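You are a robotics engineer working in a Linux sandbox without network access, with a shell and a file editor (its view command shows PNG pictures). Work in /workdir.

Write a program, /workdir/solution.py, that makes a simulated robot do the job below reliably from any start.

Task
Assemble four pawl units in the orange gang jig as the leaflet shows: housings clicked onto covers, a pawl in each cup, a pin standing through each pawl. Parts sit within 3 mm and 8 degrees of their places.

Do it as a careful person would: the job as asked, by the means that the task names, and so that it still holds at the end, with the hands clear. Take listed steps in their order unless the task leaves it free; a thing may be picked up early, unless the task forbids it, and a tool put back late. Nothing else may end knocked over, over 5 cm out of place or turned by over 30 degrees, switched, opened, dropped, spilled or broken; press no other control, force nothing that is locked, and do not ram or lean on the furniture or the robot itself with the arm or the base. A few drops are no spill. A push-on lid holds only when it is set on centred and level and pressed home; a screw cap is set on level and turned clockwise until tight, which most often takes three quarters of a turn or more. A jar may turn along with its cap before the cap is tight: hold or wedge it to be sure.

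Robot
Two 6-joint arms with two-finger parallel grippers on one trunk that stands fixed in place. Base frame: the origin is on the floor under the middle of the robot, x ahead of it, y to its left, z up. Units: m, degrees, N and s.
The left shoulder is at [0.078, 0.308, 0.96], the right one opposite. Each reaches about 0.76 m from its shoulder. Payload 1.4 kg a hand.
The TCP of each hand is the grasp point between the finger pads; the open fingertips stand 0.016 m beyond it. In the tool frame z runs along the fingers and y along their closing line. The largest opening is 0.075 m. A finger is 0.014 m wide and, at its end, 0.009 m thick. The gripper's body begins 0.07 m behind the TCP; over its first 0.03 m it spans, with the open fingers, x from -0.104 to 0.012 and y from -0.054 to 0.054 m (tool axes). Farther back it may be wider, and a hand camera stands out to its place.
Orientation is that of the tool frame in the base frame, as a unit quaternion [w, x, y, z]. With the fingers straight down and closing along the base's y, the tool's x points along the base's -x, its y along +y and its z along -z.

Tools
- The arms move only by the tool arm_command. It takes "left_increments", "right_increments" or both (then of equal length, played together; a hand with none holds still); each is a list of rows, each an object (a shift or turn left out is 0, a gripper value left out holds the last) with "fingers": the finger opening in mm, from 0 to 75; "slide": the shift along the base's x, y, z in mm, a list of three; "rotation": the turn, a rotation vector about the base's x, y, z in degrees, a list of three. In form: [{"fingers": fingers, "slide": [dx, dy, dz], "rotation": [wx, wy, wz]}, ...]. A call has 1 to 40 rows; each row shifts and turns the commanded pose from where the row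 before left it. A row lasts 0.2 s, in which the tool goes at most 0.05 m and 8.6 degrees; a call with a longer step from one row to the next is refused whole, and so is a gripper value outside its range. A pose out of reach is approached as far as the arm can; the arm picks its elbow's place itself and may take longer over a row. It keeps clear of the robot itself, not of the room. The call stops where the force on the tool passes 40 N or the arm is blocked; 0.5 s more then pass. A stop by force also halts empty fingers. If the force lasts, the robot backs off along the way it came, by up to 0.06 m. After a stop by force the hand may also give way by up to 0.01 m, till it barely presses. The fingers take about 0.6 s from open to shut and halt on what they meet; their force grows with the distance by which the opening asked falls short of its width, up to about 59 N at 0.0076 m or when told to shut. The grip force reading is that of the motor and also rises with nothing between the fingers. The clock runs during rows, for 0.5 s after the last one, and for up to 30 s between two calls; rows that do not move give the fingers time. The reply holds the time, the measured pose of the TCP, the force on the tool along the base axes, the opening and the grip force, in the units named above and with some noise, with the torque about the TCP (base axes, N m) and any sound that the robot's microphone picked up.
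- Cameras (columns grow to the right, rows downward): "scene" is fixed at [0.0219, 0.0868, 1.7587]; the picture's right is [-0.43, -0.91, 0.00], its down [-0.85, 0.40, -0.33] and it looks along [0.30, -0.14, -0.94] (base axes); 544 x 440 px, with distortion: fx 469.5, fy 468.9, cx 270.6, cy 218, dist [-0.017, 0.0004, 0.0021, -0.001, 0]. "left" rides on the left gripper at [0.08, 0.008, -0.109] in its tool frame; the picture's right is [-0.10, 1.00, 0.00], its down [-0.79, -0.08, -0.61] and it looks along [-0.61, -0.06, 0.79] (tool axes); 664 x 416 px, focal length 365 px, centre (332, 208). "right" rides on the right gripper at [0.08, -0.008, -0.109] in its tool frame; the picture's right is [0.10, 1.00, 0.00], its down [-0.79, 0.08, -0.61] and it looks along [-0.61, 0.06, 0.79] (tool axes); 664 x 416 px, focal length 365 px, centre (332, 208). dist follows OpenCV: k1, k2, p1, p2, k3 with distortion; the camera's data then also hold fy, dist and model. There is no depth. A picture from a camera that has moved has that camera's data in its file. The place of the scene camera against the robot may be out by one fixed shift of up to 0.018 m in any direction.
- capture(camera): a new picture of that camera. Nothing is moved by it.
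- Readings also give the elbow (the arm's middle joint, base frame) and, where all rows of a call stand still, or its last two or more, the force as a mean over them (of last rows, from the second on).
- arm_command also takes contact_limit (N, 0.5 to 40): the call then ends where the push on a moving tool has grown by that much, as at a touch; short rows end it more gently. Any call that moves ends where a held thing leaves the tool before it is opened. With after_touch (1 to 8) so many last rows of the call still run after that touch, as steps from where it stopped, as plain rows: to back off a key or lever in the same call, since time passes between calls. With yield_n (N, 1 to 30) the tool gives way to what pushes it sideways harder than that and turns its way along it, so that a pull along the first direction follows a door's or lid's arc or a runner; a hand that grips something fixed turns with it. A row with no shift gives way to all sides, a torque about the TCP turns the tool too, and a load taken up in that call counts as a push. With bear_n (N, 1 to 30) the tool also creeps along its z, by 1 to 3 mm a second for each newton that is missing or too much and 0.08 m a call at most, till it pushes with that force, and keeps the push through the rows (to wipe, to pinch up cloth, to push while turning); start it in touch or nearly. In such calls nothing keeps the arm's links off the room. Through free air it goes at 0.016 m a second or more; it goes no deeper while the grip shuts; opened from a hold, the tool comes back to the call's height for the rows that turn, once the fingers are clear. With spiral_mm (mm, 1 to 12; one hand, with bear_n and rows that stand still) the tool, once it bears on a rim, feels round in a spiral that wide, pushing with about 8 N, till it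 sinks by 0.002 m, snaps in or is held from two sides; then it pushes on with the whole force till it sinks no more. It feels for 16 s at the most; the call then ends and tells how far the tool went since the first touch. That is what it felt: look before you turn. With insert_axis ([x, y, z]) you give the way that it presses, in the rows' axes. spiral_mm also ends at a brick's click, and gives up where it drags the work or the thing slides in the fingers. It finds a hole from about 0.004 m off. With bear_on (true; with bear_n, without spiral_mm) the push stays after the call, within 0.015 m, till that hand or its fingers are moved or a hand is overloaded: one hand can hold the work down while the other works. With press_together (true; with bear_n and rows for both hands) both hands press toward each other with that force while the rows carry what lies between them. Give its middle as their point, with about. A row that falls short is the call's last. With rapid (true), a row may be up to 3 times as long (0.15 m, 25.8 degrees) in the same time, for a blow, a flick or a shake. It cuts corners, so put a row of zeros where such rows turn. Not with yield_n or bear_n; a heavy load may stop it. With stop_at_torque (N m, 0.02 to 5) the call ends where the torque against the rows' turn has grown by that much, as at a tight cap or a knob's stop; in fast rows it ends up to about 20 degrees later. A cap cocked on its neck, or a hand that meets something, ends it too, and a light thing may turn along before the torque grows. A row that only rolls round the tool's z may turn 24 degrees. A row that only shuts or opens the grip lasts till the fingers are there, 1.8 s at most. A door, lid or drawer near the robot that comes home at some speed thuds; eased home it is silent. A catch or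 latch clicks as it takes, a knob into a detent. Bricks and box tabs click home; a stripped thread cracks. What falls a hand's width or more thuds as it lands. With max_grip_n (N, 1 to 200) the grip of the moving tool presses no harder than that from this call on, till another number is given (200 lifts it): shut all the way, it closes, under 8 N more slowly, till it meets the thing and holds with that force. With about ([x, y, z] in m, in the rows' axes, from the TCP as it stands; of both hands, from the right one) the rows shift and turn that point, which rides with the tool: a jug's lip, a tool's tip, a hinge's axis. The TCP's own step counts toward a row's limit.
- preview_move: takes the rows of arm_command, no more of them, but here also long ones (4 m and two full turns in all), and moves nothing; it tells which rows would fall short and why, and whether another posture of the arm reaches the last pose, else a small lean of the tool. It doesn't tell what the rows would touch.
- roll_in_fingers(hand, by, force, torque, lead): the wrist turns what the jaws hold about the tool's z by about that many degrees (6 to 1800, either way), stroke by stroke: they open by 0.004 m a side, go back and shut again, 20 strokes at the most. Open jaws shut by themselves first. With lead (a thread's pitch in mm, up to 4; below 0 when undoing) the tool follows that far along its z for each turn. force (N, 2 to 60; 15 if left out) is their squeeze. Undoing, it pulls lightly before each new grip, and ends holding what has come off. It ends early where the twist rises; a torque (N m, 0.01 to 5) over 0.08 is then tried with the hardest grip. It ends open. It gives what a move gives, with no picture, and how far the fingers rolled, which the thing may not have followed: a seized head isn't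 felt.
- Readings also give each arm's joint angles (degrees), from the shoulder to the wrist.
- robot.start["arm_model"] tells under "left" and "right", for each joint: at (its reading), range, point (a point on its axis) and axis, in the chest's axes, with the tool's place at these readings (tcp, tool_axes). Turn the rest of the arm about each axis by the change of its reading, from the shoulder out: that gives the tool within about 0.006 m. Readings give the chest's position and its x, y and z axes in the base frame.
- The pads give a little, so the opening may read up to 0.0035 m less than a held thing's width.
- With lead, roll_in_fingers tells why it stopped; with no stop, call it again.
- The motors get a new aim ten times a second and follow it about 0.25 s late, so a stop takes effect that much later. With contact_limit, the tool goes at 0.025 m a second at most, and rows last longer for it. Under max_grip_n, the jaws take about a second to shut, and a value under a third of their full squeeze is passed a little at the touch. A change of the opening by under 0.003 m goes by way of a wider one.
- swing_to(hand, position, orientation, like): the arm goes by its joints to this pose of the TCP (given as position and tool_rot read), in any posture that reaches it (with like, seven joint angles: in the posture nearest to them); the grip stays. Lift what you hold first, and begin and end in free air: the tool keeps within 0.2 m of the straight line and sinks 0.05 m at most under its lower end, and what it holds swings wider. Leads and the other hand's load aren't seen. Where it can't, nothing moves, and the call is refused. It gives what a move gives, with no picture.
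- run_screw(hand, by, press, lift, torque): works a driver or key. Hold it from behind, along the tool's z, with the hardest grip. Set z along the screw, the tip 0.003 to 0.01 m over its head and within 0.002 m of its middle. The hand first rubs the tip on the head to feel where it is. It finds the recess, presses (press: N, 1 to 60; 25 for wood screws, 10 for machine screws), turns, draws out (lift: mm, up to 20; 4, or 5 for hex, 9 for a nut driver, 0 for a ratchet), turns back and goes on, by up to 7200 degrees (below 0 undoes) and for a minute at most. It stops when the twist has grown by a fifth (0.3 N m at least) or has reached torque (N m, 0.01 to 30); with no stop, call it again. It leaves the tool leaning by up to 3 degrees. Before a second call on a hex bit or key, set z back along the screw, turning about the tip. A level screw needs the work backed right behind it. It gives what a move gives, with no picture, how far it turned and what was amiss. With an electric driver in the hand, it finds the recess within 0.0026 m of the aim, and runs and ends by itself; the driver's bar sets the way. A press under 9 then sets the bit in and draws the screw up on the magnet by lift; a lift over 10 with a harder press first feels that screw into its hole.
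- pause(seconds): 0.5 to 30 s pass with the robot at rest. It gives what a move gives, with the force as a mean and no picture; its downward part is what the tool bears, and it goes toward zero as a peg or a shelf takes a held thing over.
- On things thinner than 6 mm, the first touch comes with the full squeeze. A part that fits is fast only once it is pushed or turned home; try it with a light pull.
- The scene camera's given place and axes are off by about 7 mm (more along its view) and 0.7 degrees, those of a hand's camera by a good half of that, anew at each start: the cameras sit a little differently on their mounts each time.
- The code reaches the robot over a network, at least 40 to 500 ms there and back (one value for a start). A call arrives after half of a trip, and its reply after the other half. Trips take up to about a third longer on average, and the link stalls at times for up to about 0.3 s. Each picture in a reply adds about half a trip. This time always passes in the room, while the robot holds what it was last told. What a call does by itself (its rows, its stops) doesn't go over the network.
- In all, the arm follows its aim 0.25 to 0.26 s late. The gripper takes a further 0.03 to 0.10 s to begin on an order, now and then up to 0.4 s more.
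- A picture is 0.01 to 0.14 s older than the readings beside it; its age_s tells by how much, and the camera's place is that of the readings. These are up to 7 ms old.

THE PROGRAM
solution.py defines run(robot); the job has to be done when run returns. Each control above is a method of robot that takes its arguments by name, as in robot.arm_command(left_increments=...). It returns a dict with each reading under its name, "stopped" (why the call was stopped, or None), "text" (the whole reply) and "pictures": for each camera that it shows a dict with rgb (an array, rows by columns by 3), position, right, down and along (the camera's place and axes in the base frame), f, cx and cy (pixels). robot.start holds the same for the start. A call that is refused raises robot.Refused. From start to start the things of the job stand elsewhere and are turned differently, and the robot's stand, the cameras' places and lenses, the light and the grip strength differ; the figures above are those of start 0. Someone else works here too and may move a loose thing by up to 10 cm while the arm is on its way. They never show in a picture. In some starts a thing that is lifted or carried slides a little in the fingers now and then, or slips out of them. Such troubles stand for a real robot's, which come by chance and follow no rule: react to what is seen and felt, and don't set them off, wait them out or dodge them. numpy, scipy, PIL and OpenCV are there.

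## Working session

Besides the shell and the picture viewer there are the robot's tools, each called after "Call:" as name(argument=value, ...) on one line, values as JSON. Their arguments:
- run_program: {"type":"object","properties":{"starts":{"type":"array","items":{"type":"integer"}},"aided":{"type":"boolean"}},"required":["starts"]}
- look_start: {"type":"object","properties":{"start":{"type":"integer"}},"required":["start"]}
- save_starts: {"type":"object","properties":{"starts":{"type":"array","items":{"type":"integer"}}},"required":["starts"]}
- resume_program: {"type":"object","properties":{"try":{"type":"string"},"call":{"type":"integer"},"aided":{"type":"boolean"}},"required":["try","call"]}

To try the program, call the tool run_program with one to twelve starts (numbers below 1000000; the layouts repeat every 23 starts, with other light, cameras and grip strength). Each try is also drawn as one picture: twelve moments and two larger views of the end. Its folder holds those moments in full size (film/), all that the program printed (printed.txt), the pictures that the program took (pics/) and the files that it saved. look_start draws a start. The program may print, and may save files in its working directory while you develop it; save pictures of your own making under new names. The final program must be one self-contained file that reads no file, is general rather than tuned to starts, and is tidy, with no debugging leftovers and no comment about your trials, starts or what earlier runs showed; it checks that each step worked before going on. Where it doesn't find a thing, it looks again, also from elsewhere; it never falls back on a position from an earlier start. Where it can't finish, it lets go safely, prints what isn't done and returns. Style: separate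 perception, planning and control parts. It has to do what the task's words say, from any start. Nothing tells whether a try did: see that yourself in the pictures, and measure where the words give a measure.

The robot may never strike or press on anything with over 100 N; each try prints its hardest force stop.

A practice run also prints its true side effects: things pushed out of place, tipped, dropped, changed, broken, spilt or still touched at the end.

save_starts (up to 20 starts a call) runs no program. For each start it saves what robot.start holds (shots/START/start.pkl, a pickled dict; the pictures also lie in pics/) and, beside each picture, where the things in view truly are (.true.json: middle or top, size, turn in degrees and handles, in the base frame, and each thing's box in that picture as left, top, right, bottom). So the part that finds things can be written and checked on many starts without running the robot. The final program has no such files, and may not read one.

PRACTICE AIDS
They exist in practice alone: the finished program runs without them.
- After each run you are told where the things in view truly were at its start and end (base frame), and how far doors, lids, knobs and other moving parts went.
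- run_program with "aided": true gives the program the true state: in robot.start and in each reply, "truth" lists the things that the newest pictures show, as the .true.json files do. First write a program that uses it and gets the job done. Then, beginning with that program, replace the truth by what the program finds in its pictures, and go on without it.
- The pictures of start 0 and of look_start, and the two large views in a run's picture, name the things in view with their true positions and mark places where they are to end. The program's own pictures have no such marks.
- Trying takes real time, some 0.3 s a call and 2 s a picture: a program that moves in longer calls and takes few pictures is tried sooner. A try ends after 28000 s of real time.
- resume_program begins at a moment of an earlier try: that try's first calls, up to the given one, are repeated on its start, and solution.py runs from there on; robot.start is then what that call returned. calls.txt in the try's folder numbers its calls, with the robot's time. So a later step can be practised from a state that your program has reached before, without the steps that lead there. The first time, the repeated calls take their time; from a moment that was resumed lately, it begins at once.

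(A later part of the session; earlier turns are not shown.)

```bash
cd /workdir && cat src/j_hands.py src/k_job.py
```

```text
class Handler:
    """Picks parts up and sets them down, steering by the hand's camera."""

    HOVER = {"cover": 45, "housing": 45, "pawl": 32, "pin": 32}
    GRIP = {"cover": 25, "housing": 30, "pawl": 25, "pin": 45}
    # Where a part is aimed on each try, in millimetres along and across the pads.
    SEARCH = ((0, 0), (0, 0), (0.9, 0), (-0.9, 0), (0, 0.7), (0, -0.7), (1.7, 0), (-1.7, 0), (0, 0))

    def __init__(self, lookout):
        self.lookout, self.scene = lookout, lookout.scene

    def watch(self, arm, touched=(), force=0.3):
        """Takes a picture, allowing that the load and the bodies that it may have touched have moved."""
        if arm.rig.held:
            if arm.lost_hold():
                raise Trouble("the %s has left the fingers" % arm.rig.held.kind)
            self.scene.stir(arm.rig, force * np.array([0.3, 0.1, 0.3]), force * np.array([0.5, 1.5, 0.5]))
        for body in touched:
            self.scene.belief.loosen(body, force ** 2 * spread(0.6, (1.2, 1.2, 4 if body.small else 2)))
        return arm.look()

    def steer(self, arm, wanted, point, across, along, touched=()):
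        """Brings a point of the tool to where `wanted`, the tool's pose by the newest picture, has it."""
        for _ in range(4):
            miss = apply(arm.rig.tool(), point) - apply(wanted(), point)
            if np.linalg.norm(miss[:2]) < across and abs(miss[2]) < along:
                return
            free = arm.creep(wanted(), point, 0.8 * across, 0.8 * along)
            self.watch(arm, touched)
            if not free:
                return

    def confirm(self, arm, part):
        """Takes a picture, which must show a part where it is thought to be."""
        share, length = arm.look().scores.get(part, (0, 0))
        if share < part.least_share and length > 30:
            self.lookout.lose(part)
            raise Trouble("a %s is not where it was" % part.kind)

    def grip(self, part, move, suits=lambda rig: True):
        """Closes the hand on a part, and does so again while the grip is shallow or isn't one that `suits`."""
        arm = self.lookout.use(move.side)
        rig, opening = arm.rig, approach_width(move.grasp.width)

        def grasp(lift=0):
            return raised(part.pose @ move.grasp.pose, lift)

        arm.travel(grasp(self.HOVER[part.kind]), opening)
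        self.confirm(arm, part)
        for last_try in (False, False, True):
            arm.move(grasp(12 if part.small else 18), pace=7)
            self.confirm(arm, part)
            arm.move(grasp(3 if part.small else 1.5), pace=7)
            arm.look()
            self.steer(arm, grasp, FINGERTIP * UP, *((1.3, 1.0) if part.small else (1.8, 1.6)))
            arm.fingers(0, max_grip_n=self.GRIP[part.kind])
            rig.unsettle(0.3)
            if rig.width > 1 and abs(rig.width - move.grasp.width + 1) < (2.2 if part.small else 3.5):
                self.scene.grab(rig, part, move.grasp)
                arm.gripped = rig.width
                self.watch(arm)
                shortfall = -(inv(move.grasp.settled) @ tool_for(rig, np.eye(4)))[2, 3]
                if last_try or shortfall < (2 if part.small else 3.5) and suits(rig):
                    return arm
                self.scene.let_go(rig, 0.5, 2)
            self.scene.belief.loosen(part, spread(0.7, 2))
            arm.fingers(opening)
        raise Trouble("the fingers did not get hold of a %s" % part.kind)

    def lift(self, arm, height):
        for tool in drawn_back(arm.rig, arm.rig.tool(), (0, 5, 12, 25, 50), height)[:1]:
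            arm.move(tool, pace=8)

    def pick(self, part, move, suits):
        arm = self.grip(part, move, suits)
        self.lift(arm, self.HOVER[part.kind])
        self.watch(arm)
        return arm

    def line_up(self, arm, place, across, touched):
        """Brings the load to the pose that `place` gives by the newest picture."""
        rig = arm.rig
        if np.any(np.greater(apart(tool_for(rig, place()), rig.tool()), (30, 15))):
            arm.travel(tool_for(rig, raised(place(), 22)))
            self.watch(arm, touched)
        for _ in range(2):
            arm.move(tool_for(rig, raised(place(), 1)), pace=7)
            self.watch(arm, touched)
            if np.all(np.less(apart(tool_for(rig, place()), rig.tool()), (5, 2.5))):
                break
        self.steer(arm, lambda: tool_for(rig, place()), foot_of(rig), across, 2, touched)

    def sink(self, arm, place, across, touched):
        """Lowers the load to a pose, or till it touches, and looks."""
        rig = arm.rig
        if rig.held.small:
            arm.creep(tool_for(rig, place), foot_of(rig), across, 0.7)
        else:
            arm.move(tool_for(rig, raised(place, -1.5)), pace=4, touching=True)
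        rig.unsettle(0.5)
        self.watch(arm, touched, 1)

    def aims(self, arm, tries):
        """Small shifts of a pose, one for each try."""
        for offset in self.SEARCH[:tries]:
            yield pose(arm.rig.tool()[:3, :2] @ offset * (1, 1, 0) * (1 if arm.rig.held.small else 1.5))

    def lower(self, arm, place, entry, across, play, touched=(), tries=6):
        """Lines the load up at the height `entry` over its place, and brings it down to within `play` of that."""
        for shift in self.aims(arm, tries):
            self.line_up(arm, lambda: shift @ raised(place(), entry), across, touched)
            self.sink(arm, shift @ place(), across, touched)
            height = (load_pose(arm.rig) - place())[2, 3]
            if height < play and tilt_of(inv(place()) @ load_pose(arm.rig)) < 8:
                return True
            self.lift(arm, max(entry - height, 0) + 6)
            self.watch(arm, touched, 1)
        return False

    def thread(self, arm, place, pawl, housing):
        """Leads a pin through a pawl's bore, and with the pawl on into the hole in the cup's floor.

        The tip is first held on the camera's sight line to the bore, where it shows against the dark hub.
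        """
        rig, mouth, touched = arm.rig, SEATS["pawl"] + PAWL_HEIGHT - SEATS["pin"], (pawl, housing)

        def bore(height):
            return pose(0.75 * (apply(pawl.pose, PAWL_HEIGHT * UP) - place()[:3, 3]) * (1, 1, 0) + height * UP) @ place()

        def foot():
            return (inv(place()) @ load_pose(rig))[:3, 3]

        def entered():
            return foot()[2] < mouth - 3 and np.hypot(*(load_pose(rig) - bore(0))[:2, 3]) < 2.6

        def at(frame):
            return tool_for(rig, shift @ frame)

        for attempt, shift in enumerate(self.aims(arm, len(self.SEARCH))):
            if not entered():
                eye = inv(rig.held.pose)[:3, 3]
                self.line_up(arm, lambda: bore(mouth) @ pose(4.5 * eye / eye[2]), 2.5, touched)
                self.steer(arm, lambda: at(bore(mouth + 2.8)), foot_of(rig), 0.8, 1.3, touched)
                self.sink(arm, shift @ bore(mouth - 5.5), 0.8, touched)
            if entered():
                self.steer(arm, lambda: at(raised(place(), mouth - 6)), foot_of(rig), 0.7, 2.2, touched)
                self.sink(arm, shift @ raised(place(), -0.8), 0.7, touched)
                if foot()[2] < 3.6 and entered():
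                    return True
            height = mouth - 6 if entered() and attempt % 3 < 2 else mouth + 4
            arm.creep(raised(rig.tool(), height - foot()[2]), foot_of(rig), 1.5, 1.2)
            self.watch(arm, touched, 1)
        return False

    def press(self, arm):
        """Bears down on the load, and harder as long as it hasn't snapped home."""
        rest, snaps = arm.aim, arm.snaps
        for needed, depth in ((True, 13), (True, 13), (False, 12), (False, 10)):
            if needed or arm.snaps == snaps:
                arm.shift(-depth * UP, 6)
        arm.shift((rest - arm.aim)[:3, 3], 4)

    def release(self, arm, stroke=np.zeros(3)):
        """Opens the hand, and draws it up and away, after a stroke if one is given."""
        rig, part = arm.rig, arm.rig.held
        self.scene.let_go(rig, 1, 3)
        arm.fingers(release_width(rig.grasp.width) + 2 * (part.kind == "pin"))
        rig.unsettle(0.3)
        if stroke.any():
            arm.move(pose(stroke - 1.5 * UP) @ rig.tool(), pace=3, touching=True)
        self.lift(arm, self.HOVER[part.kind])

    def shove(self, pawl, stroke):
        arm, planned = self.lookout.use(stroke.side), pawl.middle

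        def at(tool, lift=0):
            return pose(pawl.middle - planned + lift * UP) @ tool

        arm.travel(at(stroke.start, 30), 0)
        self.confirm(arm, pawl)
        arm.move(at(stroke.start, 3), pace=7)
        arm.look()
        self.steer(arm, lambda: at(stroke.start), stroke.edge, 2, 0.9)
        self.lookout.lose(pawl)
        arm.shift((stroke.end - stroke.start)[:3, 3], 8)
        self.lift(arm, 30)


class Job:
    """Builds the units in the leaflet's order: all covers, all housings, all pawls, all pins."""

    # How high over its seat a part is lined up, how exactly, and how near to the seat it must then come down.
    ENTRIES = {"cover": (24, 1.4, 2.5), "housing": (17, 1.2, 4), "pawl": (9.5, 0.7, 1.8)}
    # How far a part may end from its seat: sideways and in height (mm), in tilt and in yaw (degrees).
    TOLERANCES = {"cover": (2.6, 1.8, 4, 6.5), "housing": (2.6, 1.5, 4, 6.5), "pawl": (2.7, 1.6, 7, 5),
                  "pin": (2.7, 2.6, 9, 360)}

    def __init__(self, robot):
        self.lookout = Lookout(robot)
        self.scene, self.handler = self.lookout.scene, Handler(self.lookout)
        self.units, self.twists = [{} for _ in STATIONS], collections.Counter()
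        self.shunned, self.troubles = [], []

    def seat(self, kind, station):
        jig = self.scene.one("jig").pose
        if kind in ("cover", "housing"):
            return jig @ flat_pose(*STATIONS[station], SEATS[kind])
        housing = self.units[station]["housing"].pose
        return housing @ flat_pose(*CUP, SEATS[kind], yaw_of(inv(housing) @ jig) / 2)

    def faults(self, part, station):
        """Which of a part's tolerances it is out of at a station."""
        offset = inv(self.seat(part.kind, station)) @ part.pose
        errors = np.hypot(*offset[:2, 3]), offset[2, 3], tilt_of(offset), yaw_of(offset)
        return np.abs(errors) > self.TOLERANCES[part.kind]

    def open_stations(self, kind):
        """The stations that are ready for a part of this kind."""
        return [station for station, unit in enumerate(self.units) if set(unit) == set(PARTS[:PARTS.index(kind)])]

    def crooked_stations(self):
        """The stations whose pawl sits well, but is turned wrongly."""
        return [station for station, unit in enumerate(self.units)
                if "pawl" in unit and self.faults(unit["pawl"], station)[3]]

    def loose(self, kind):
        return [part for part in self.scene.all(kind) if part.loose]

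    def goals(self, part):
        """The ways to leave a part at a free station: (station, pose from the seat), pose and cost of each."""
        ways = [(np.eye(4), 0)]
        if part.kind == "pawl":
            ways = [(pose(drop * UP), (drop / 2.5) ** 2) for drop in (1, 1.8, 2.6, 3.4, 4.2)]
        elif part.kind == "pin":
            ways = [(flat_pose(0, 0, 0, yaw), 0) for yaw in range(0, 360, 15)]
        others = [other for other in self.loose(part.kind) if other is not part]
        rows = [((station, way), self.seat(part.kind, station) @ way, cost)
                for station in self.open_stations(part.kind) for way, cost in ways
                if all(apart(other.pose, self.seat(part.kind, station))[0] > 30 for other in others)]
        return [np.array([row[k] for row in rows], object if k == 0 else float) for k in range(3)]

    def fetch(self, kind):
        """Takes up a loose part and returns the arm and the planned move, or else shoves a pawl."""
        jig = self.scene.one("jig")
        parts = sorted(self.loose(kind), key=lambda part: (part.middle[2] < 30, tilt_of(part.pose) > 12,
                                                           np.linalg.norm(part.middle - jig.middle)))
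        for part in parts:
            _, places, costs = self.goals(part)
            move = len(places) and plan_move(self.scene, part, places, costs, self.shunned)
            if move:
                self.shunned.append((move.side, part.pose @ move.grasp.pose))
                return self.handler.pick(part, move, lambda rig: not move.direct or plan_release(
                    self.scene, rig, places, costs) is not None), move
        if kind == "pawl" and any(self.shove(part, swerves=range(0, 360, 30), depth=5.5) for part in parts):
            return None
        raise Trouble("no %s can be picked up" % kind)

    def shove(self, pawl, **how):
        stroke = plan_shove(self.scene, pawl, self.shunned, **how)
        if stroke:
            self.shunned.append((stroke.side, stroke.start))
            self.handler.shove(pawl, stroke)
        return bool(stroke)

    def set_down(self, arm, wanted=None):
        """Leaves the load at a place on the way, or at any spare place."""
        part, place = arm.rig.held, plan_set_down(self.scene, arm.rig, wanted)
        if place is None:
            raise Trouble("there is no place to leave the %s" % part.kind)
        self.handler.lower(arm, lambda: place, *((13, 0.8, 3) if part.kind == "pin" else (6, 2.5, 4)), tries=3)
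        self.handler.release(arm, stroke_after(place))
        if part.kind == "pawl":
            self.lookout.lose(part)
        else:
            arm.look()

    def insert(self, arm, station, way):
        """Brings the load into its seat; returns whether it got there."""
        kind, unit, snaps = arm.rig.held.kind, self.units[station], arm.snaps

        def place():
            return self.seat(kind, station) @ way

        if kind == "pin":
            return self.handler.thread(arm, place, unit["pawl"], unit["housing"])
        entry, across, play = self.ENTRIES[kind]
        for _ in range(3):
            if not self.handler.lower(arm, place, entry - way[2, 3], across, play, list(unit.values())[-1:]):
                return False
            if kind == "housing":
                self.handler.press(arm)
            if kind != "housing" or arm.snaps > snaps:
                return True
            self.handler.lift(arm, entry)
            self.handler.watch(arm, unit.values(), 1)
        return False

    def deliver(self, arm, move):
        part = arm.rig.held
        labels, places, costs = self.goals(part)
        index = plan_release(self.scene, arm.rig, places, costs) if move.direct else None
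        if index is None:
            return self.set_down(arm, None if move.direct else move.goal)
        station, way = labels[index]
        if not self.insert(arm, station, way):
            raise Trouble("a %s did not go into its place" % part.kind)
        self.handler.release(arm)
        self.units[station][part.kind] = part
        self.examine(station, arm)

    def find_again(self, part, seat, views):
        """Finds a part afresh at its seat, in the given pictures and in more from other sides; None if it isn't there."""
        noise = spread(0.7, (2, 2, 6)) if part.small else spread(1.5, 3)
        for count, group in zip((3, 5), dropped_poses(part.kind, part.pose, seat)):
            if part.small and len(views) < count:
                views += self.lookout.close_views(seat[:3, 3] + 12 * UP, 165, count - len(views), len(views))
            found = self.scene.adopt(views, [(part.kind, guess, noise) for guess in group],
                                     *((0.68, 40) if part.kind == "pin" else (0.55, 60)))
            if found:
                return found
        return None

    def examine(self, station, arm=None):
        """Checks a station's latest part, and with a pin its pawl. A pawl counts as fitted however it is turned."""
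        unit, views = self.units[station], []
        kinds = [kind for kind in ("pin", "pawl") if kind in unit] or [PARTS[len(unit) - 1]]
        for kind in kinds:
            part, seat = unit.pop(kind), self.seat(kind, station)
            self.scene.forget(part)
            if arm and not views:
                views.append(self.handler.watch(arm, [body for body in unit.values() if not body.buried], 1))
            found = self.find_again(part, seat, views)
            if "pin" in unit and not found:
                found = part
                self.scene.put(part, part.pose, spread(0.7, 3))
            if not found:
                self.lookout.leads[kind].append(seat[:3, 3])
            elif "pin" in unit or not self.faults(found, station)[:3 if found.small else 4].any():
                unit[kind], found.loose = found, False
        if "housing" in unit:
            unit["cover"].buried = True
        for kind in set(kinds) - set(unit):
            raise Trouble("a %s does not sit well" % kind)

    def twist(self, station):
        """Turns a pawl right in its cup."""
        def righted(frame):
            return frame @ flat_pose(0, 0, 0, -yaw_of(inv(self.seat("pawl", station)) @ frame))

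        pawl = self.units[station]["pawl"]
        self.twists[station] += 1
        start = raised(pawl.pose, 1)
        move = Router(self.scene, pawl, start, [righted(start)], 0, (), self.shunned).first_move()
        if not move:
            raise Trouble("a pawl cannot be turned in its cup")
        self.shunned.append((move.side, start @ move.grasp.pose))
        arm = self.handler.grip(pawl, move)
        try:
            arm.move(tool_for(arm.rig, righted(load_pose(arm.rig))), touching=True)
        finally:
            self.handler.release(arm)
        self.examine(station, arm)

    def recover(self):
        """Frees both hands: a part that has slipped out is given up for lost, one that is still held is set down."""
        for arm in self.lookout.arms.values():
            rig, part = arm.rig, arm.rig.held
            if part:
                arm.command([{}] * 4)
            if part and arm.lost_hold():
                self.scene.let_go(rig, 1, 3)
                self.lookout.lose(part)
            if not rig.held and rig.tool()[2, 3] < 100:
                arm.fingers(min(75, rig.width + 6))
            if rig.tool()[2, 3] < 100:
                self.handler.lift(arm, 40)
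            if rig.held:
                self.handler.watch(arm, force=2)
                self.set_down(arm)

    def advance(self, kind):
        """Takes one step toward a part of this kind at each station; returns whether there was one to take."""
        patience = 9 if all("pin" in unit for unit in self.units) else 3
        crooked = [station for station in self.crooked_stations() if self.twists[station] < patience]
        if any(rig.held for rig in self.scene.rigs.values()):
            self.recover()
        elif crooked:
            self.twist(crooked[0])
        elif self.open_stations(kind):
            self.lookout.check_doubts()
            for other in PARTS[:max(2, PARTS.index(kind) + 1)]:
                self.lookout.search(other, widely=other == kind and not self.loose(kind))
            fetched = self.fetch(kind)
            if fetched:
                self.deliver(*fetched)
        else:
            return False
        return True

    def repeat(self, step, tries):
        """Repeats a step for as long as it returns true or runs into trouble, but so many times at most."""
        for _ in range(tries):
            try:
                if not step():
                    return
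            except Trouble as trouble:
                if str(trouble) not in self.troubles[-2:]:
                    print("Trouble: %s." % trouble)
                self.troubles.append(str(trouble))
                if step != self.recover:
                    self.repeat(self.recover, 3)

    def assemble(self):
        for kind in PARTS:
            self.repeat(functools.partial(self.advance, kind), 24)

    def report(self):
        for station, unit in enumerate(self.units):
            missing = [kind for kind in PARTS if kind not in unit]
            if missing:
                print("Not done: station %d lacks its %s." % (station + 1, ", ".join(missing)))
        for station in self.crooked_stations():
            print("Not done: the pawl at station %d is turned wrongly." % (station + 1))

    def run(self):
        self.repeat(self.lookout.survey, 3)
        if not self.lookout.lacks("jig", "strip", "rack"):
            self.assemble()
            for station, unit in enumerate(self.units):
                if "pin" in unit:
                    self.repeat(functools.partial(self.examine, station), 1)
            self.assemble()
        self.repeat(self.recover, 3)
        for arm in self.lookout.arms.values():
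            self.repeat(arm.park, 3)
        self.report()


def run(robot):
    Job(robot).run()
```

```bash
cd /workdir && cat dev/hooks.py dev/x4.py mk.sh res.sh lg.sh cr.py tmp/raw.py tmp/ld.py; ls dev; ls -d runs/03[3-6]*
```

```text
SAVE=True
def tru(name,near):
    c=[t for t in _N['truth'] or [] if name in t['name']]
    if c:
        t=min(c,key=lambda t:np.linalg.norm(np.array(t['centre'])*1000-(0,0,740)-near)); log('   TRUE',t['name'],np.array(t['centre'])*1000-(0,0,740),t['yaw'],t['tilt'],np.array(t['foot_top_z'])*1000-740)
def hook(cls,name,after,before=None):
    f=getattr(cls,name)
    def g(*a,**k):
        b=before(*a,**k) if before else None
        r=f(*a,**k)
        if after: after(b,r,*a,**k)
        return r
    setattr(cls,name,g)
def fmt(x): return f"{x[:3,3].round(1)} yaw {yaw_of(x):.1f} tilt {float(tilt_of(x)):.1f}"
hook(Arm,'creep',lambda b,r,s,tool,pt,*a:log('creep',r,'n',_N['calls']-b[0],'from',b[1].round(1),'to',(apply(s.rig.tool(),pt)-apply(tool,pt)).round(1)),lambda s,tool,pt,*a:(_N['calls'],apply(s.rig.tool(),pt)-apply(tool,pt)))
def _inh(arm,mv): return (to_twist(inv(mv.grasp.settled)@inv(arm.rig.held.pose)@arm.rig.hand.pose)*[1,1,1,57.3,57.3,57.3]).round(1)
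hook(Handler,'grip',lambda b,arm,s,part,mv,*a:log('GRIPPED w',round(arm.rig.width,1),_inh(arm,mv)),
     lambda s,part,mv,*a:log('GRIP',part.kind,fmt(part.pose),mv.side,mv.direct,'w',round(mv.grasp.width),'tip',apply(mv.grasp.settled,FINGERTIP*UP).round(1),'roll',round(apart(mv.grasp.pose,mv.grasp.settled)[1]),'goal',fmt(mv.goal),'lean',round(180-float(tilt_of(part.pose@mv.grasp.pose))),round(180-float(tilt_of(mv.goal@mv.grasp.settled)))))
hook(Handler,'pick',lambda b,arm,s,part,mv,*a:log('PICKED',part.kind,'w',round(arm.rig.width,1),'inhand',_inh(arm,mv)))
hook(Handler,'sink',lambda b,r,s,arm,place,*a:log('DOWN',fmt(inv(place)@load_pose(arm.rig)),'inhand',foot_of(arm.rig).round(1),'w',round(arm.rig.width,1)))
hook(Handler,'shove',None,lambda s,p,st:log('SHOVE',fmt(p.pose),st.side,st.edge,'lean',round(180-float(tilt_of(st.start))),(st.end-st.start)[:3,3]))
hook(Lookout,'lose',None,lambda s,p:log('LOSE',p.kind,p.middle))
hook(Lookout,'search_around',lambda b,r,s,k,pl:log('SEARCHED',k,pl.round(),[fmt(p.pose) for p in s.scene.all(k) if p not in b]),lambda s,k,pl:s.scene.all(k))
hook(Lookout,'survey',lambda b,r,s:(log('SURVEYED'),show(s.scene)))
def _ex(b,part,s,p0,seat,views):
    v=s.scene.views[-1]
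    if part: log('EXAMINED',part.kind,fmt(inv(seat)@part.pose),np.round([x.scores.get(part,(0,0)) for x in views][-1],2),'at',seat[:2,3].round()); tru(part.kind,part.middle)
    else: log('EXAMINED',p0.kind,'NONE')
    if SAVE: os.makedirs('ov',exist_ok=True); cv2.imwrite(f'ov/{_N["calls"]:04d}.jpg',overlay(s.scene,v)[:660],[1,88])
hook(Job,'find_again',_ex)
hook(Job,'twist',None,lambda s,st:log('TWIST',st))
hook(Job,'advance',None,lambda s,k:dump(s,f'ck{_N["calls"]}.pkl') if k in('pawl','pin') or _N['calls']<60 else 0)
hook(Arm,'fingers',lambda b,r,s,w,**k:log('fingers',round(w,1),round(s.rig.width,1),'jitter',(apply(s.rig.tool(),20*UP)-b).round(1)),lambda s,w,**k:apply(s.rig.tool(),20*UP))
hook(Handler,'press',lambda b,r,s,arm:log('PRESSED',arm.snaps-b),lambda s,arm:arm.snaps)
_ad=Scene.adopt
def _adopt(s,views,guesses,*a):
    r=_ad(s,views,guesses,*a)
    if guesses and guesses[0][0] in('pin','pawl'): log('adopt',guesses[0][0],len(views),len(guesses),r and (fmt(r.pose),np.round(views[-1].scores[r],2)))
    return r
Scene.adopt=_adopt
hook(Trouble,'__init__',None,lambda s,*a:log('TROUBLE',*a))
def run(robot):
    J=Job(Spy(robot))
    try: J.run()
    except Exception: traceback.print_exc()
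    show(J.scene); dump(J,'state.pkl')
#!/bin/bash
# mk.sh [experiment]: build solution.py; with an experiment file, add the development wrapper
cd /workdir; cat src/*.py > solution.py
if [ -n "$1" ]; then cat dev/draw.py dev/wrap.py dev/hooks.py "$@" >> solution.py; fi
python3 -m py_compile solution.py && wc -l solution.py
#!/bin/bash
# res.sh RUN CALL [extra]: build a solution that resumes from a checkpoint
r=$(ls -d /workdir/runs/$1*|head -1)
cat > /workdir/tmp/res.py <<F
def run(robot):
    Spy(robot); J=load('$r/ck$2.pkl'); _N['calls']=$2; Lookout.survey=lambda s:0
    try: J.run()
    except Exception: traceback.print_exc()
    show(J.scene)
F
/workdir/mk.sh /workdir/tmp/res.py $3
#!/bin/bash
# lg.sh RUN FROM TO : log lines by call number
awk -v a=$2 -v b=${3:-99999} '{n=substr($1,2)+0; if(n>=a&&n<=b) print}' runs/$1*/log.txt | sed -E 's/ +/ /g; s/\[ /[/g' | cut -c1-${W:-200}
import sys,glob,cv2; sys.path.insert(0,'dev'); from mont import mont
# cr.py RUN cols scale x0 x1 y0 y1 n...   (crop of overlays, in picture pixels)
r=sorted(glob.glob(f'runs/{sys.argv[1]}*'))[0]; x0,x1,y0,y1=[2*int(a) for a in sys.argv[4:8]]; ns=sys.argv[8:]
mont([cv2.imread(f'{r}/ov/{int(n):04d}.jpg')[y0:y1,x0:x1] for n in ns],int(sys.argv[2]),'tmp/m.png',float(sys.argv[3]),ns)
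import sys,glob,cv2,os,numpy as np; sys.path.insert(0,'/workdir/dev'); from mont import mont
def picmap(r):
    fs=sorted([f for f in glob.glob(f'{r}/pics/*.png') if 'scene' not in f and not os.path.basename(f).startswith('000')],key=lambda f:int(os.path.basename(f).split('_')[0]))
    ns=[int(l.split()[0]) for l in open(f'{r}/calls.txt') if 'capture' in l]
    return dict(zip(ns[::-1],fs[::-1]))
# raw.py RUN cols scale gamma x0 x1 y0 y1 n...
if __name__=='__main__':
  r=sorted(glob.glob(f'/workdir/runs/{sys.argv[1]}*'))[0]; g=float(sys.argv[4]); x0,x1,y0,y1=map(int,sys.argv[5:9]); ns=sys.argv[9:]
  ims=[]; pm=picmap(r)
  for n in ns:
    im=cv2.imread(pm[int(n)])[y0:y1,x0:x1]
    im=(255*(im/255)**g).astype(np.uint8); s=float(sys.argv[3]); ims.append(cv2.resize(im,None,fx=s,fy=s,interpolation=cv2.INTER_CUBIC))
  mont(ims,int(sys.argv[2]),'/workdir/tmp/m.png',1,ns)
exec(open('/workdir/dev/lib.py').read())
import os; os.chdir('/workdir/tmp')
exec(open('/workdir/dev/wrap.py').read())
SAVE=False
def grow(sc):
    for r in sc.rigs.values():
        if r.bloom.size<len(CUES):
            old=r.bloom.values; sc.belief.drop(r.bloom); r.bloom=Values(np.r_[old,np.zeros(len(CUES)-len(old))]); sc.belief.tie(r.bloom,0.3**2*np.eye(len(CUES)))
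ba.py
base0.py
base1.py
common.py
data2.pkl
draw.py
dry.py
e1.py
e2.py
e3.py
e4.py
fake.py
hooks.py
kin.py
lib.py
models.py
mont.py
par_cover.json
par_hand.json
par_housing.json
par_jig.json
par_pawl.json
par_pin.json
par_rack.json
par_strip.json
wrap.py
x1.py
x10.py
x2.py
x3.py
x4.py
x5.py
x6.py
x7.py
x8.py
x9.py
runs/033_start48
runs/033_start70
runs/034_start70
runs/036_start110
runs/036_start112
runs/036_start94
runs/036_start96
```

```bash
cd /workdir && cat dev/wrap.py dev/draw.py; df -h /workdir | tail -1; for s in 94 96 110 112; do echo == $s; grep -n "GRIP pin" runs/036_start$s/log.txt | cut -c1-200 | head -12; done
```

```text
# ---- development wrapper ----
import pickle,time,os,traceback,copyreg
np.set_printoptions(precision=2,suppress=True,linewidth=200)
_log=open('log.txt','w')
_N={'calls':0,'pics':0,'t':0.0,'truth':None,'robot':None}
def log(*a): print(f"[{_N['calls']} {_N['t']:.0f}s]",*a,file=_log,flush=True)
class Spy:
    def __init__(s,r): _N['robot']=r; s.start=r.start; s.Refused=r.Refused
    def __getstate__(s): return {}
    def __setstate__(s,d):
        r=_N['robot']
        if r: s.start=r.start; s.Refused=r.Refused
    def __getattr__(s,k):
        if k.startswith('__'): raise AttributeError(k)
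        f=getattr(_N['robot'],k)
        def g(**kw):
            r=f(**kw); _N['calls']+=1; _N['t']=r.get('time',_N['t']); _N.setdefault('last',{}).update(r)
            if r.get('truth'): _N['truth']=r['truth']
            if k!='capture':
                t=r['text']
                if r['stopped'] or any(w in t.lower() for w in('click','thud','short','sound','heard','crack')) or 'bear_n' in kw: log('TEXT',r['stopped'],'|',' / '.join(l for l in t.split('\n') if not l.startswith(('left_','right_','chest','time'))))
            return r
        return g
_obs=Scene.observe
def _observe(s,side,pic):
    t=time.process_time(); rig=s.rigs[side]; pre=rig.camera(); v=_obs(s,side,pic); _N['pics']+=1; n=_N['calls']
    log('look',side,f'{time.process_time()-t:.1f}s','shift',np.round(apart(pre,v.pose),2),' '.join(f'{b.kind[:3]}{x[0]:.2f}/{x[1]:.0f}' for b,x in v.scores.items() if x[1]))
    if SAVE:
        os.makedirs('ov',exist_ok=True); cv2.imwrite(f'ov/{n:04d}.jpg',overlay(s,v)[:660],[1,88])
    return v
Scene.observe=_observe
_mv=Arm.move
def _move(s,tool,*a,**k):
    p0=s.rig.tool()[:3,3]; r=_mv(s,tool,*a,**k); T=s.rig.tool()
    log('move',s.side[0],tool[:3,3].round(1),'by',round(float(np.linalg.norm(p0-tool[:3,3])),1),'err',(T-tool)[:3,3],'rot',rotvec(T@inv(tool))/DEG,'F',r[s.side+'_wrist_force'],'w',round(s.rig.width,1))
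    return r
Arm.move=_move
View.__getstate__=lambda s:{**vars(s),'images':{},'rgb':s.rgb.astype(np.uint8)}
View.__setstate__=lambda s,d:vars(s).update({**d,'rgb':d['rgb'].astype(np.float32)})
Body.__getstate__=lambda s:{k:v for k,v in vars(s).items() if k!='shape'}
def _bs(s,d): vars(s).update(d); s.shape=shape_of(d['kind'])
Body.__setstate__=_bs
class _P(pickle.Pickler):
    def persistent_id(s,o):
        if isinstance(o,type) and globals().get(o.__name__) is o and o.__module__==Scene.__module__: return o.__name__
    def reducer_override(s,o):
        if type(o).__module__==Scene.__module__ and not isinstance(o,(type,tuple,BaseException)) and not callable(o):
            return copyreg._reconstructor,(type(o),object,None),o.__getstate__()
        return NotImplemented
class _U(pickle.Unpickler):
    def persistent_load(s,n): return globals()[n]
def dump(o,name):
    with open(name,'wb') as f: _P(f).dump(o)
def load(name):
    o=_U(open(name,'rb')).load(); sc=getattr(o,'scene',None)
    if sc:
        for r in sc.rigs.values(): r.open_to(r.width)
    return o
def show(sc):
    for b in sc.bodies: log(' ',b.kind,b.middle.round(1),'z0',round(b.pose[2,3],2),'yaw',round(np.degrees(np.arctan2(b.pose[1,0],b.pose[0,0])),1),'tilt',round(float(tilt_of(b.pose)),1),b.carrier or '')
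_cmd=Arm.command; _raw=open('raw.pkl','wb')
def _command(s,rows,**o):
    aim=s.aim; r=_cmd(s,rows,**o)
    pickle.dump(dict(n=_N['calls'],t=r['time'],side=s.side,aim=aim,rows=len(rows),fing=[x['fingers'] for x in rows if 'fingers' in x],read=tool_pose(r,s.side),F=r[s.side+'_wrist_force'],T=r[s.side+'_wrist_torque'],qa=r[s.side+'_joint angles'],q=s.rig.joints,qc=s.rig.chain.posture(aim),held=s.rig.held and s.rig.held.kind,terms=s.lag.terms.copy(),tag=_N.get('tag')),_raw); _raw.flush()
    return r
Arm.command=_command
def overlay(scene,view,bodies=None,scale=2,gamma=0.85,crop=None):
    im=(255*(view.rgb[:,:,::-1]/255)**gamma).astype(np.uint8)
    im=cv2.resize(im,None,fx=scale,fy=scale,interpolation=cv2.INTER_CUBIC)
    if bodies is None: bodies=[b for b in scene.standing() if b.kind!='leaflet']+[view.rig.held or view.rig.hand]
    for b in bodies:
        if not len(b.shape.points): continue
        e=Edges(view,b,scene.others(view,b))
        if len(e.index)<3: continue
        o,s=e.search(2.0)
        for p,oo,ss in zip(e.pixels,o,s):
            q=np.round(((p+0.5)*scale-0.5)*16).astype(int)
            cv2.circle(im,tuple(q),12,(0,255,0) if ss>0.3 and abs(oo)<0.8 else (255,0,255),-1,cv2.LINE_AA,4)
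        f,l=e.agreement(); c=(e.pixels.min(0)*scale).astype(int)
        cv2.putText(im,f'{f/l:.2f}',(int(c[0]),max(12,int(c[1]))),0,0.45,(0,255,255),1)
    if crop is not None:
        x0,x1,y0,y1=[int(c*scale) for c in crop]; im=im[max(0,y0):y1,max(0,x0):x1]
    return im
/dev/vda        252G   11G   71G  13% /
== 94
554:[599 1075s] GRIP pin [ 489.1 -176.2    6.9] yaw 1.2 tilt 0.5 right True w 5 tip [ 0.   0.  19.5] roll 0 goal [358.9 -58.   40.7] yaw 46.1 tilt 0.3 lean 1 0
644:[726 1327s] GRIP pin [ 489.7 -220.3    6.8] yaw 1.2 tilt 0.2 right True w 5 tip [ 0.   0.  19.5] roll 0 goal [355.4  40.9  40.9] yaw 62.1 tilt 0.3 lean 0 0
791:[1162 1864s] GRIP pin [ 488.3 -176.7    7.6] yaw -0.2 tilt 0.8 right True w 5 tip [ 0.   0.  19.5] roll 0 goal [355.2  40.7  41. ] yaw -132.9 tilt 0.4 lean 1 0
857:[1308 2068s] GRIP pin [ 490.6 -264.3    6.5] yaw 1.2 tilt 0.3 right True w 5 tip [ 0.   0.  19.5] roll 0 goal [355.3  40.8  41. ] yaw 92.2 tilt 0.4 lean 0 0
906:[1397 2201s] GRIP pin [ 491.3 -308.3    6.4] yaw 1.2 tilt 0.6 right True w 5 tip [ 0.   0.  19.5] roll 0 goal [358.3 -58.9  40.7] yaw 166.7 tilt 0.4 lean 1 0
== 96
610:[614 1038s] GRIP pin [545.3 -49.4   7. ] yaw -1.8 tilt 0.2 right True w 5 tip [ 0.   0.6 19.5] roll 0 goal [421.   75.6  40.6] yaw -106.8 tilt 0.3 lean 8 8
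699:[834 1316s] GRIP pin [544.1 -92.7   6.9] yaw -1.7 tilt 0.1 right True w 5 tip [ 0.   0.  19.5] roll 0 goal [317.2  79.6  41.4] yaw -31.6 tilt 0.4 lean 0 0
744:[902 1420s] GRIP pin [ 542.7 -136.6    6.8] yaw -1.7 tilt 0.8 right True w 5 tip [ 0.3 -0.5 19.5] roll 0 goal [420.4  74.4  40.8] yaw 29.8 tilt 0.4 lean 7 8
789:[990 1537s] GRIP pin [ 541.7 -180.3    6.9] yaw -1.7 tilt 0.4 right True w 5 tip [ 1.3  1.3 19.9] roll 0 goal [320.3 179.2  41.6] yaw 58.5 tilt 0.4 lean 24 24
== 110
615:[616 1077s] GRIP pin [532.8 -24.4   7. ] yaw 1.2 tilt 0.6 right True w 5 tip [ 1.1  0.6 19.7] roll 0 goal [298.6  92.   41.7] yaw 90.9 tilt 0.3 lean 16 16
794:[1015 1550s] GRIP pin [534.2 -67.6   6.7] yaw 1.3 tilt 0.2 right True w 5 tip [ 0.   0.  19.5] roll 0 goal [298.9  92.2  41.6] yaw -29.1 tilt 0.5 lean 0 0
822:[1051 1599s] GRIP pin [534.9 -67.1   7.3] yaw -0.1 tilt 4.0 right True w 5 tip [ 0.   0.  19.5] roll 0 goal [299.1  92.4  41.6] yaw -179.0 tilt 0.5 lean 4 0
862:[1107 1674s] GRIP pin [ 535.7 -111.2    6.7] yaw 1.4 tilt 0.6 right True w 5 tip [-0.5  1.8 19.9] roll 0 goal [296.6 192.9  41.6] yaw -43.8 tilt 0.4 lean 24 24
882:[1120 1710s] GRIP pin [ 535.6 -111.1    6.7] yaw 1.4 tilt 0.4 right True w 5 tip [ 1.8  0.  19.9] roll 0 goal [296.6 192.9  41.6] yaw 61.3 tilt 0.4 lean 24 24
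929:[1189 1797s] GRIP pin [ 536.8 -155.1    6.4] yaw 1.4 tilt 0.5 right True w 5 tip [ 1.7 -1.7 20.2] roll 0 goal [401.3 195.4  40.9] yaw 105.9 tilt 0.4 lean 31 32
== 112
615:[595 1275s] GRIP pin [ 587.7 -146.6    7.4] yaw -1.4 tilt 0.4 right True w 5 tip [ 0.4 -0.4 19.5] roll 0 goal [358.4 -20.3  40.9] yaw 13.9 tilt 0.1 lean 8 8
766:[771 1635s] GRIP pin [ 587.3 -189.4    7.4] yaw -1.3 tilt 0.6 right True w 5 tip [ 0.3 -0.5 19.5] roll 0 goal [361.4  80.9  40.8] yaw 43.8 tilt 0.0 lean 8 8
806:[846 1756s] GRIP pin [ 586.6 -233.5    7.1] yaw -1.3 tilt 0.6 right True w 5 tip [ 0.5  1.8 19.9] roll 0 goal [465.5  78.5  40.6] yaw -16.1 tilt 0.1 lean 24 24
826:[859 1791s] GRIP pin [ 586.2 -233.4    7.3] yaw -1.3 tilt 0.4 right True w 5 tip [ 0.9 -1.6 19.9] roll 0 goal [465.5  78.5  40.6] yaw 118.9 tilt 0.1 lean 24 24
941:[1142 2184s] GRIP pin [ 584.9 -277.4    7. ] yaw -1.4 tilt 0.3 right True w 5 tip [ 0.9 -1.6 19.9] roll 0 goal [465.9  79.3  40.6] yaw 117.7 tilt 0.0 lean 24 24
```

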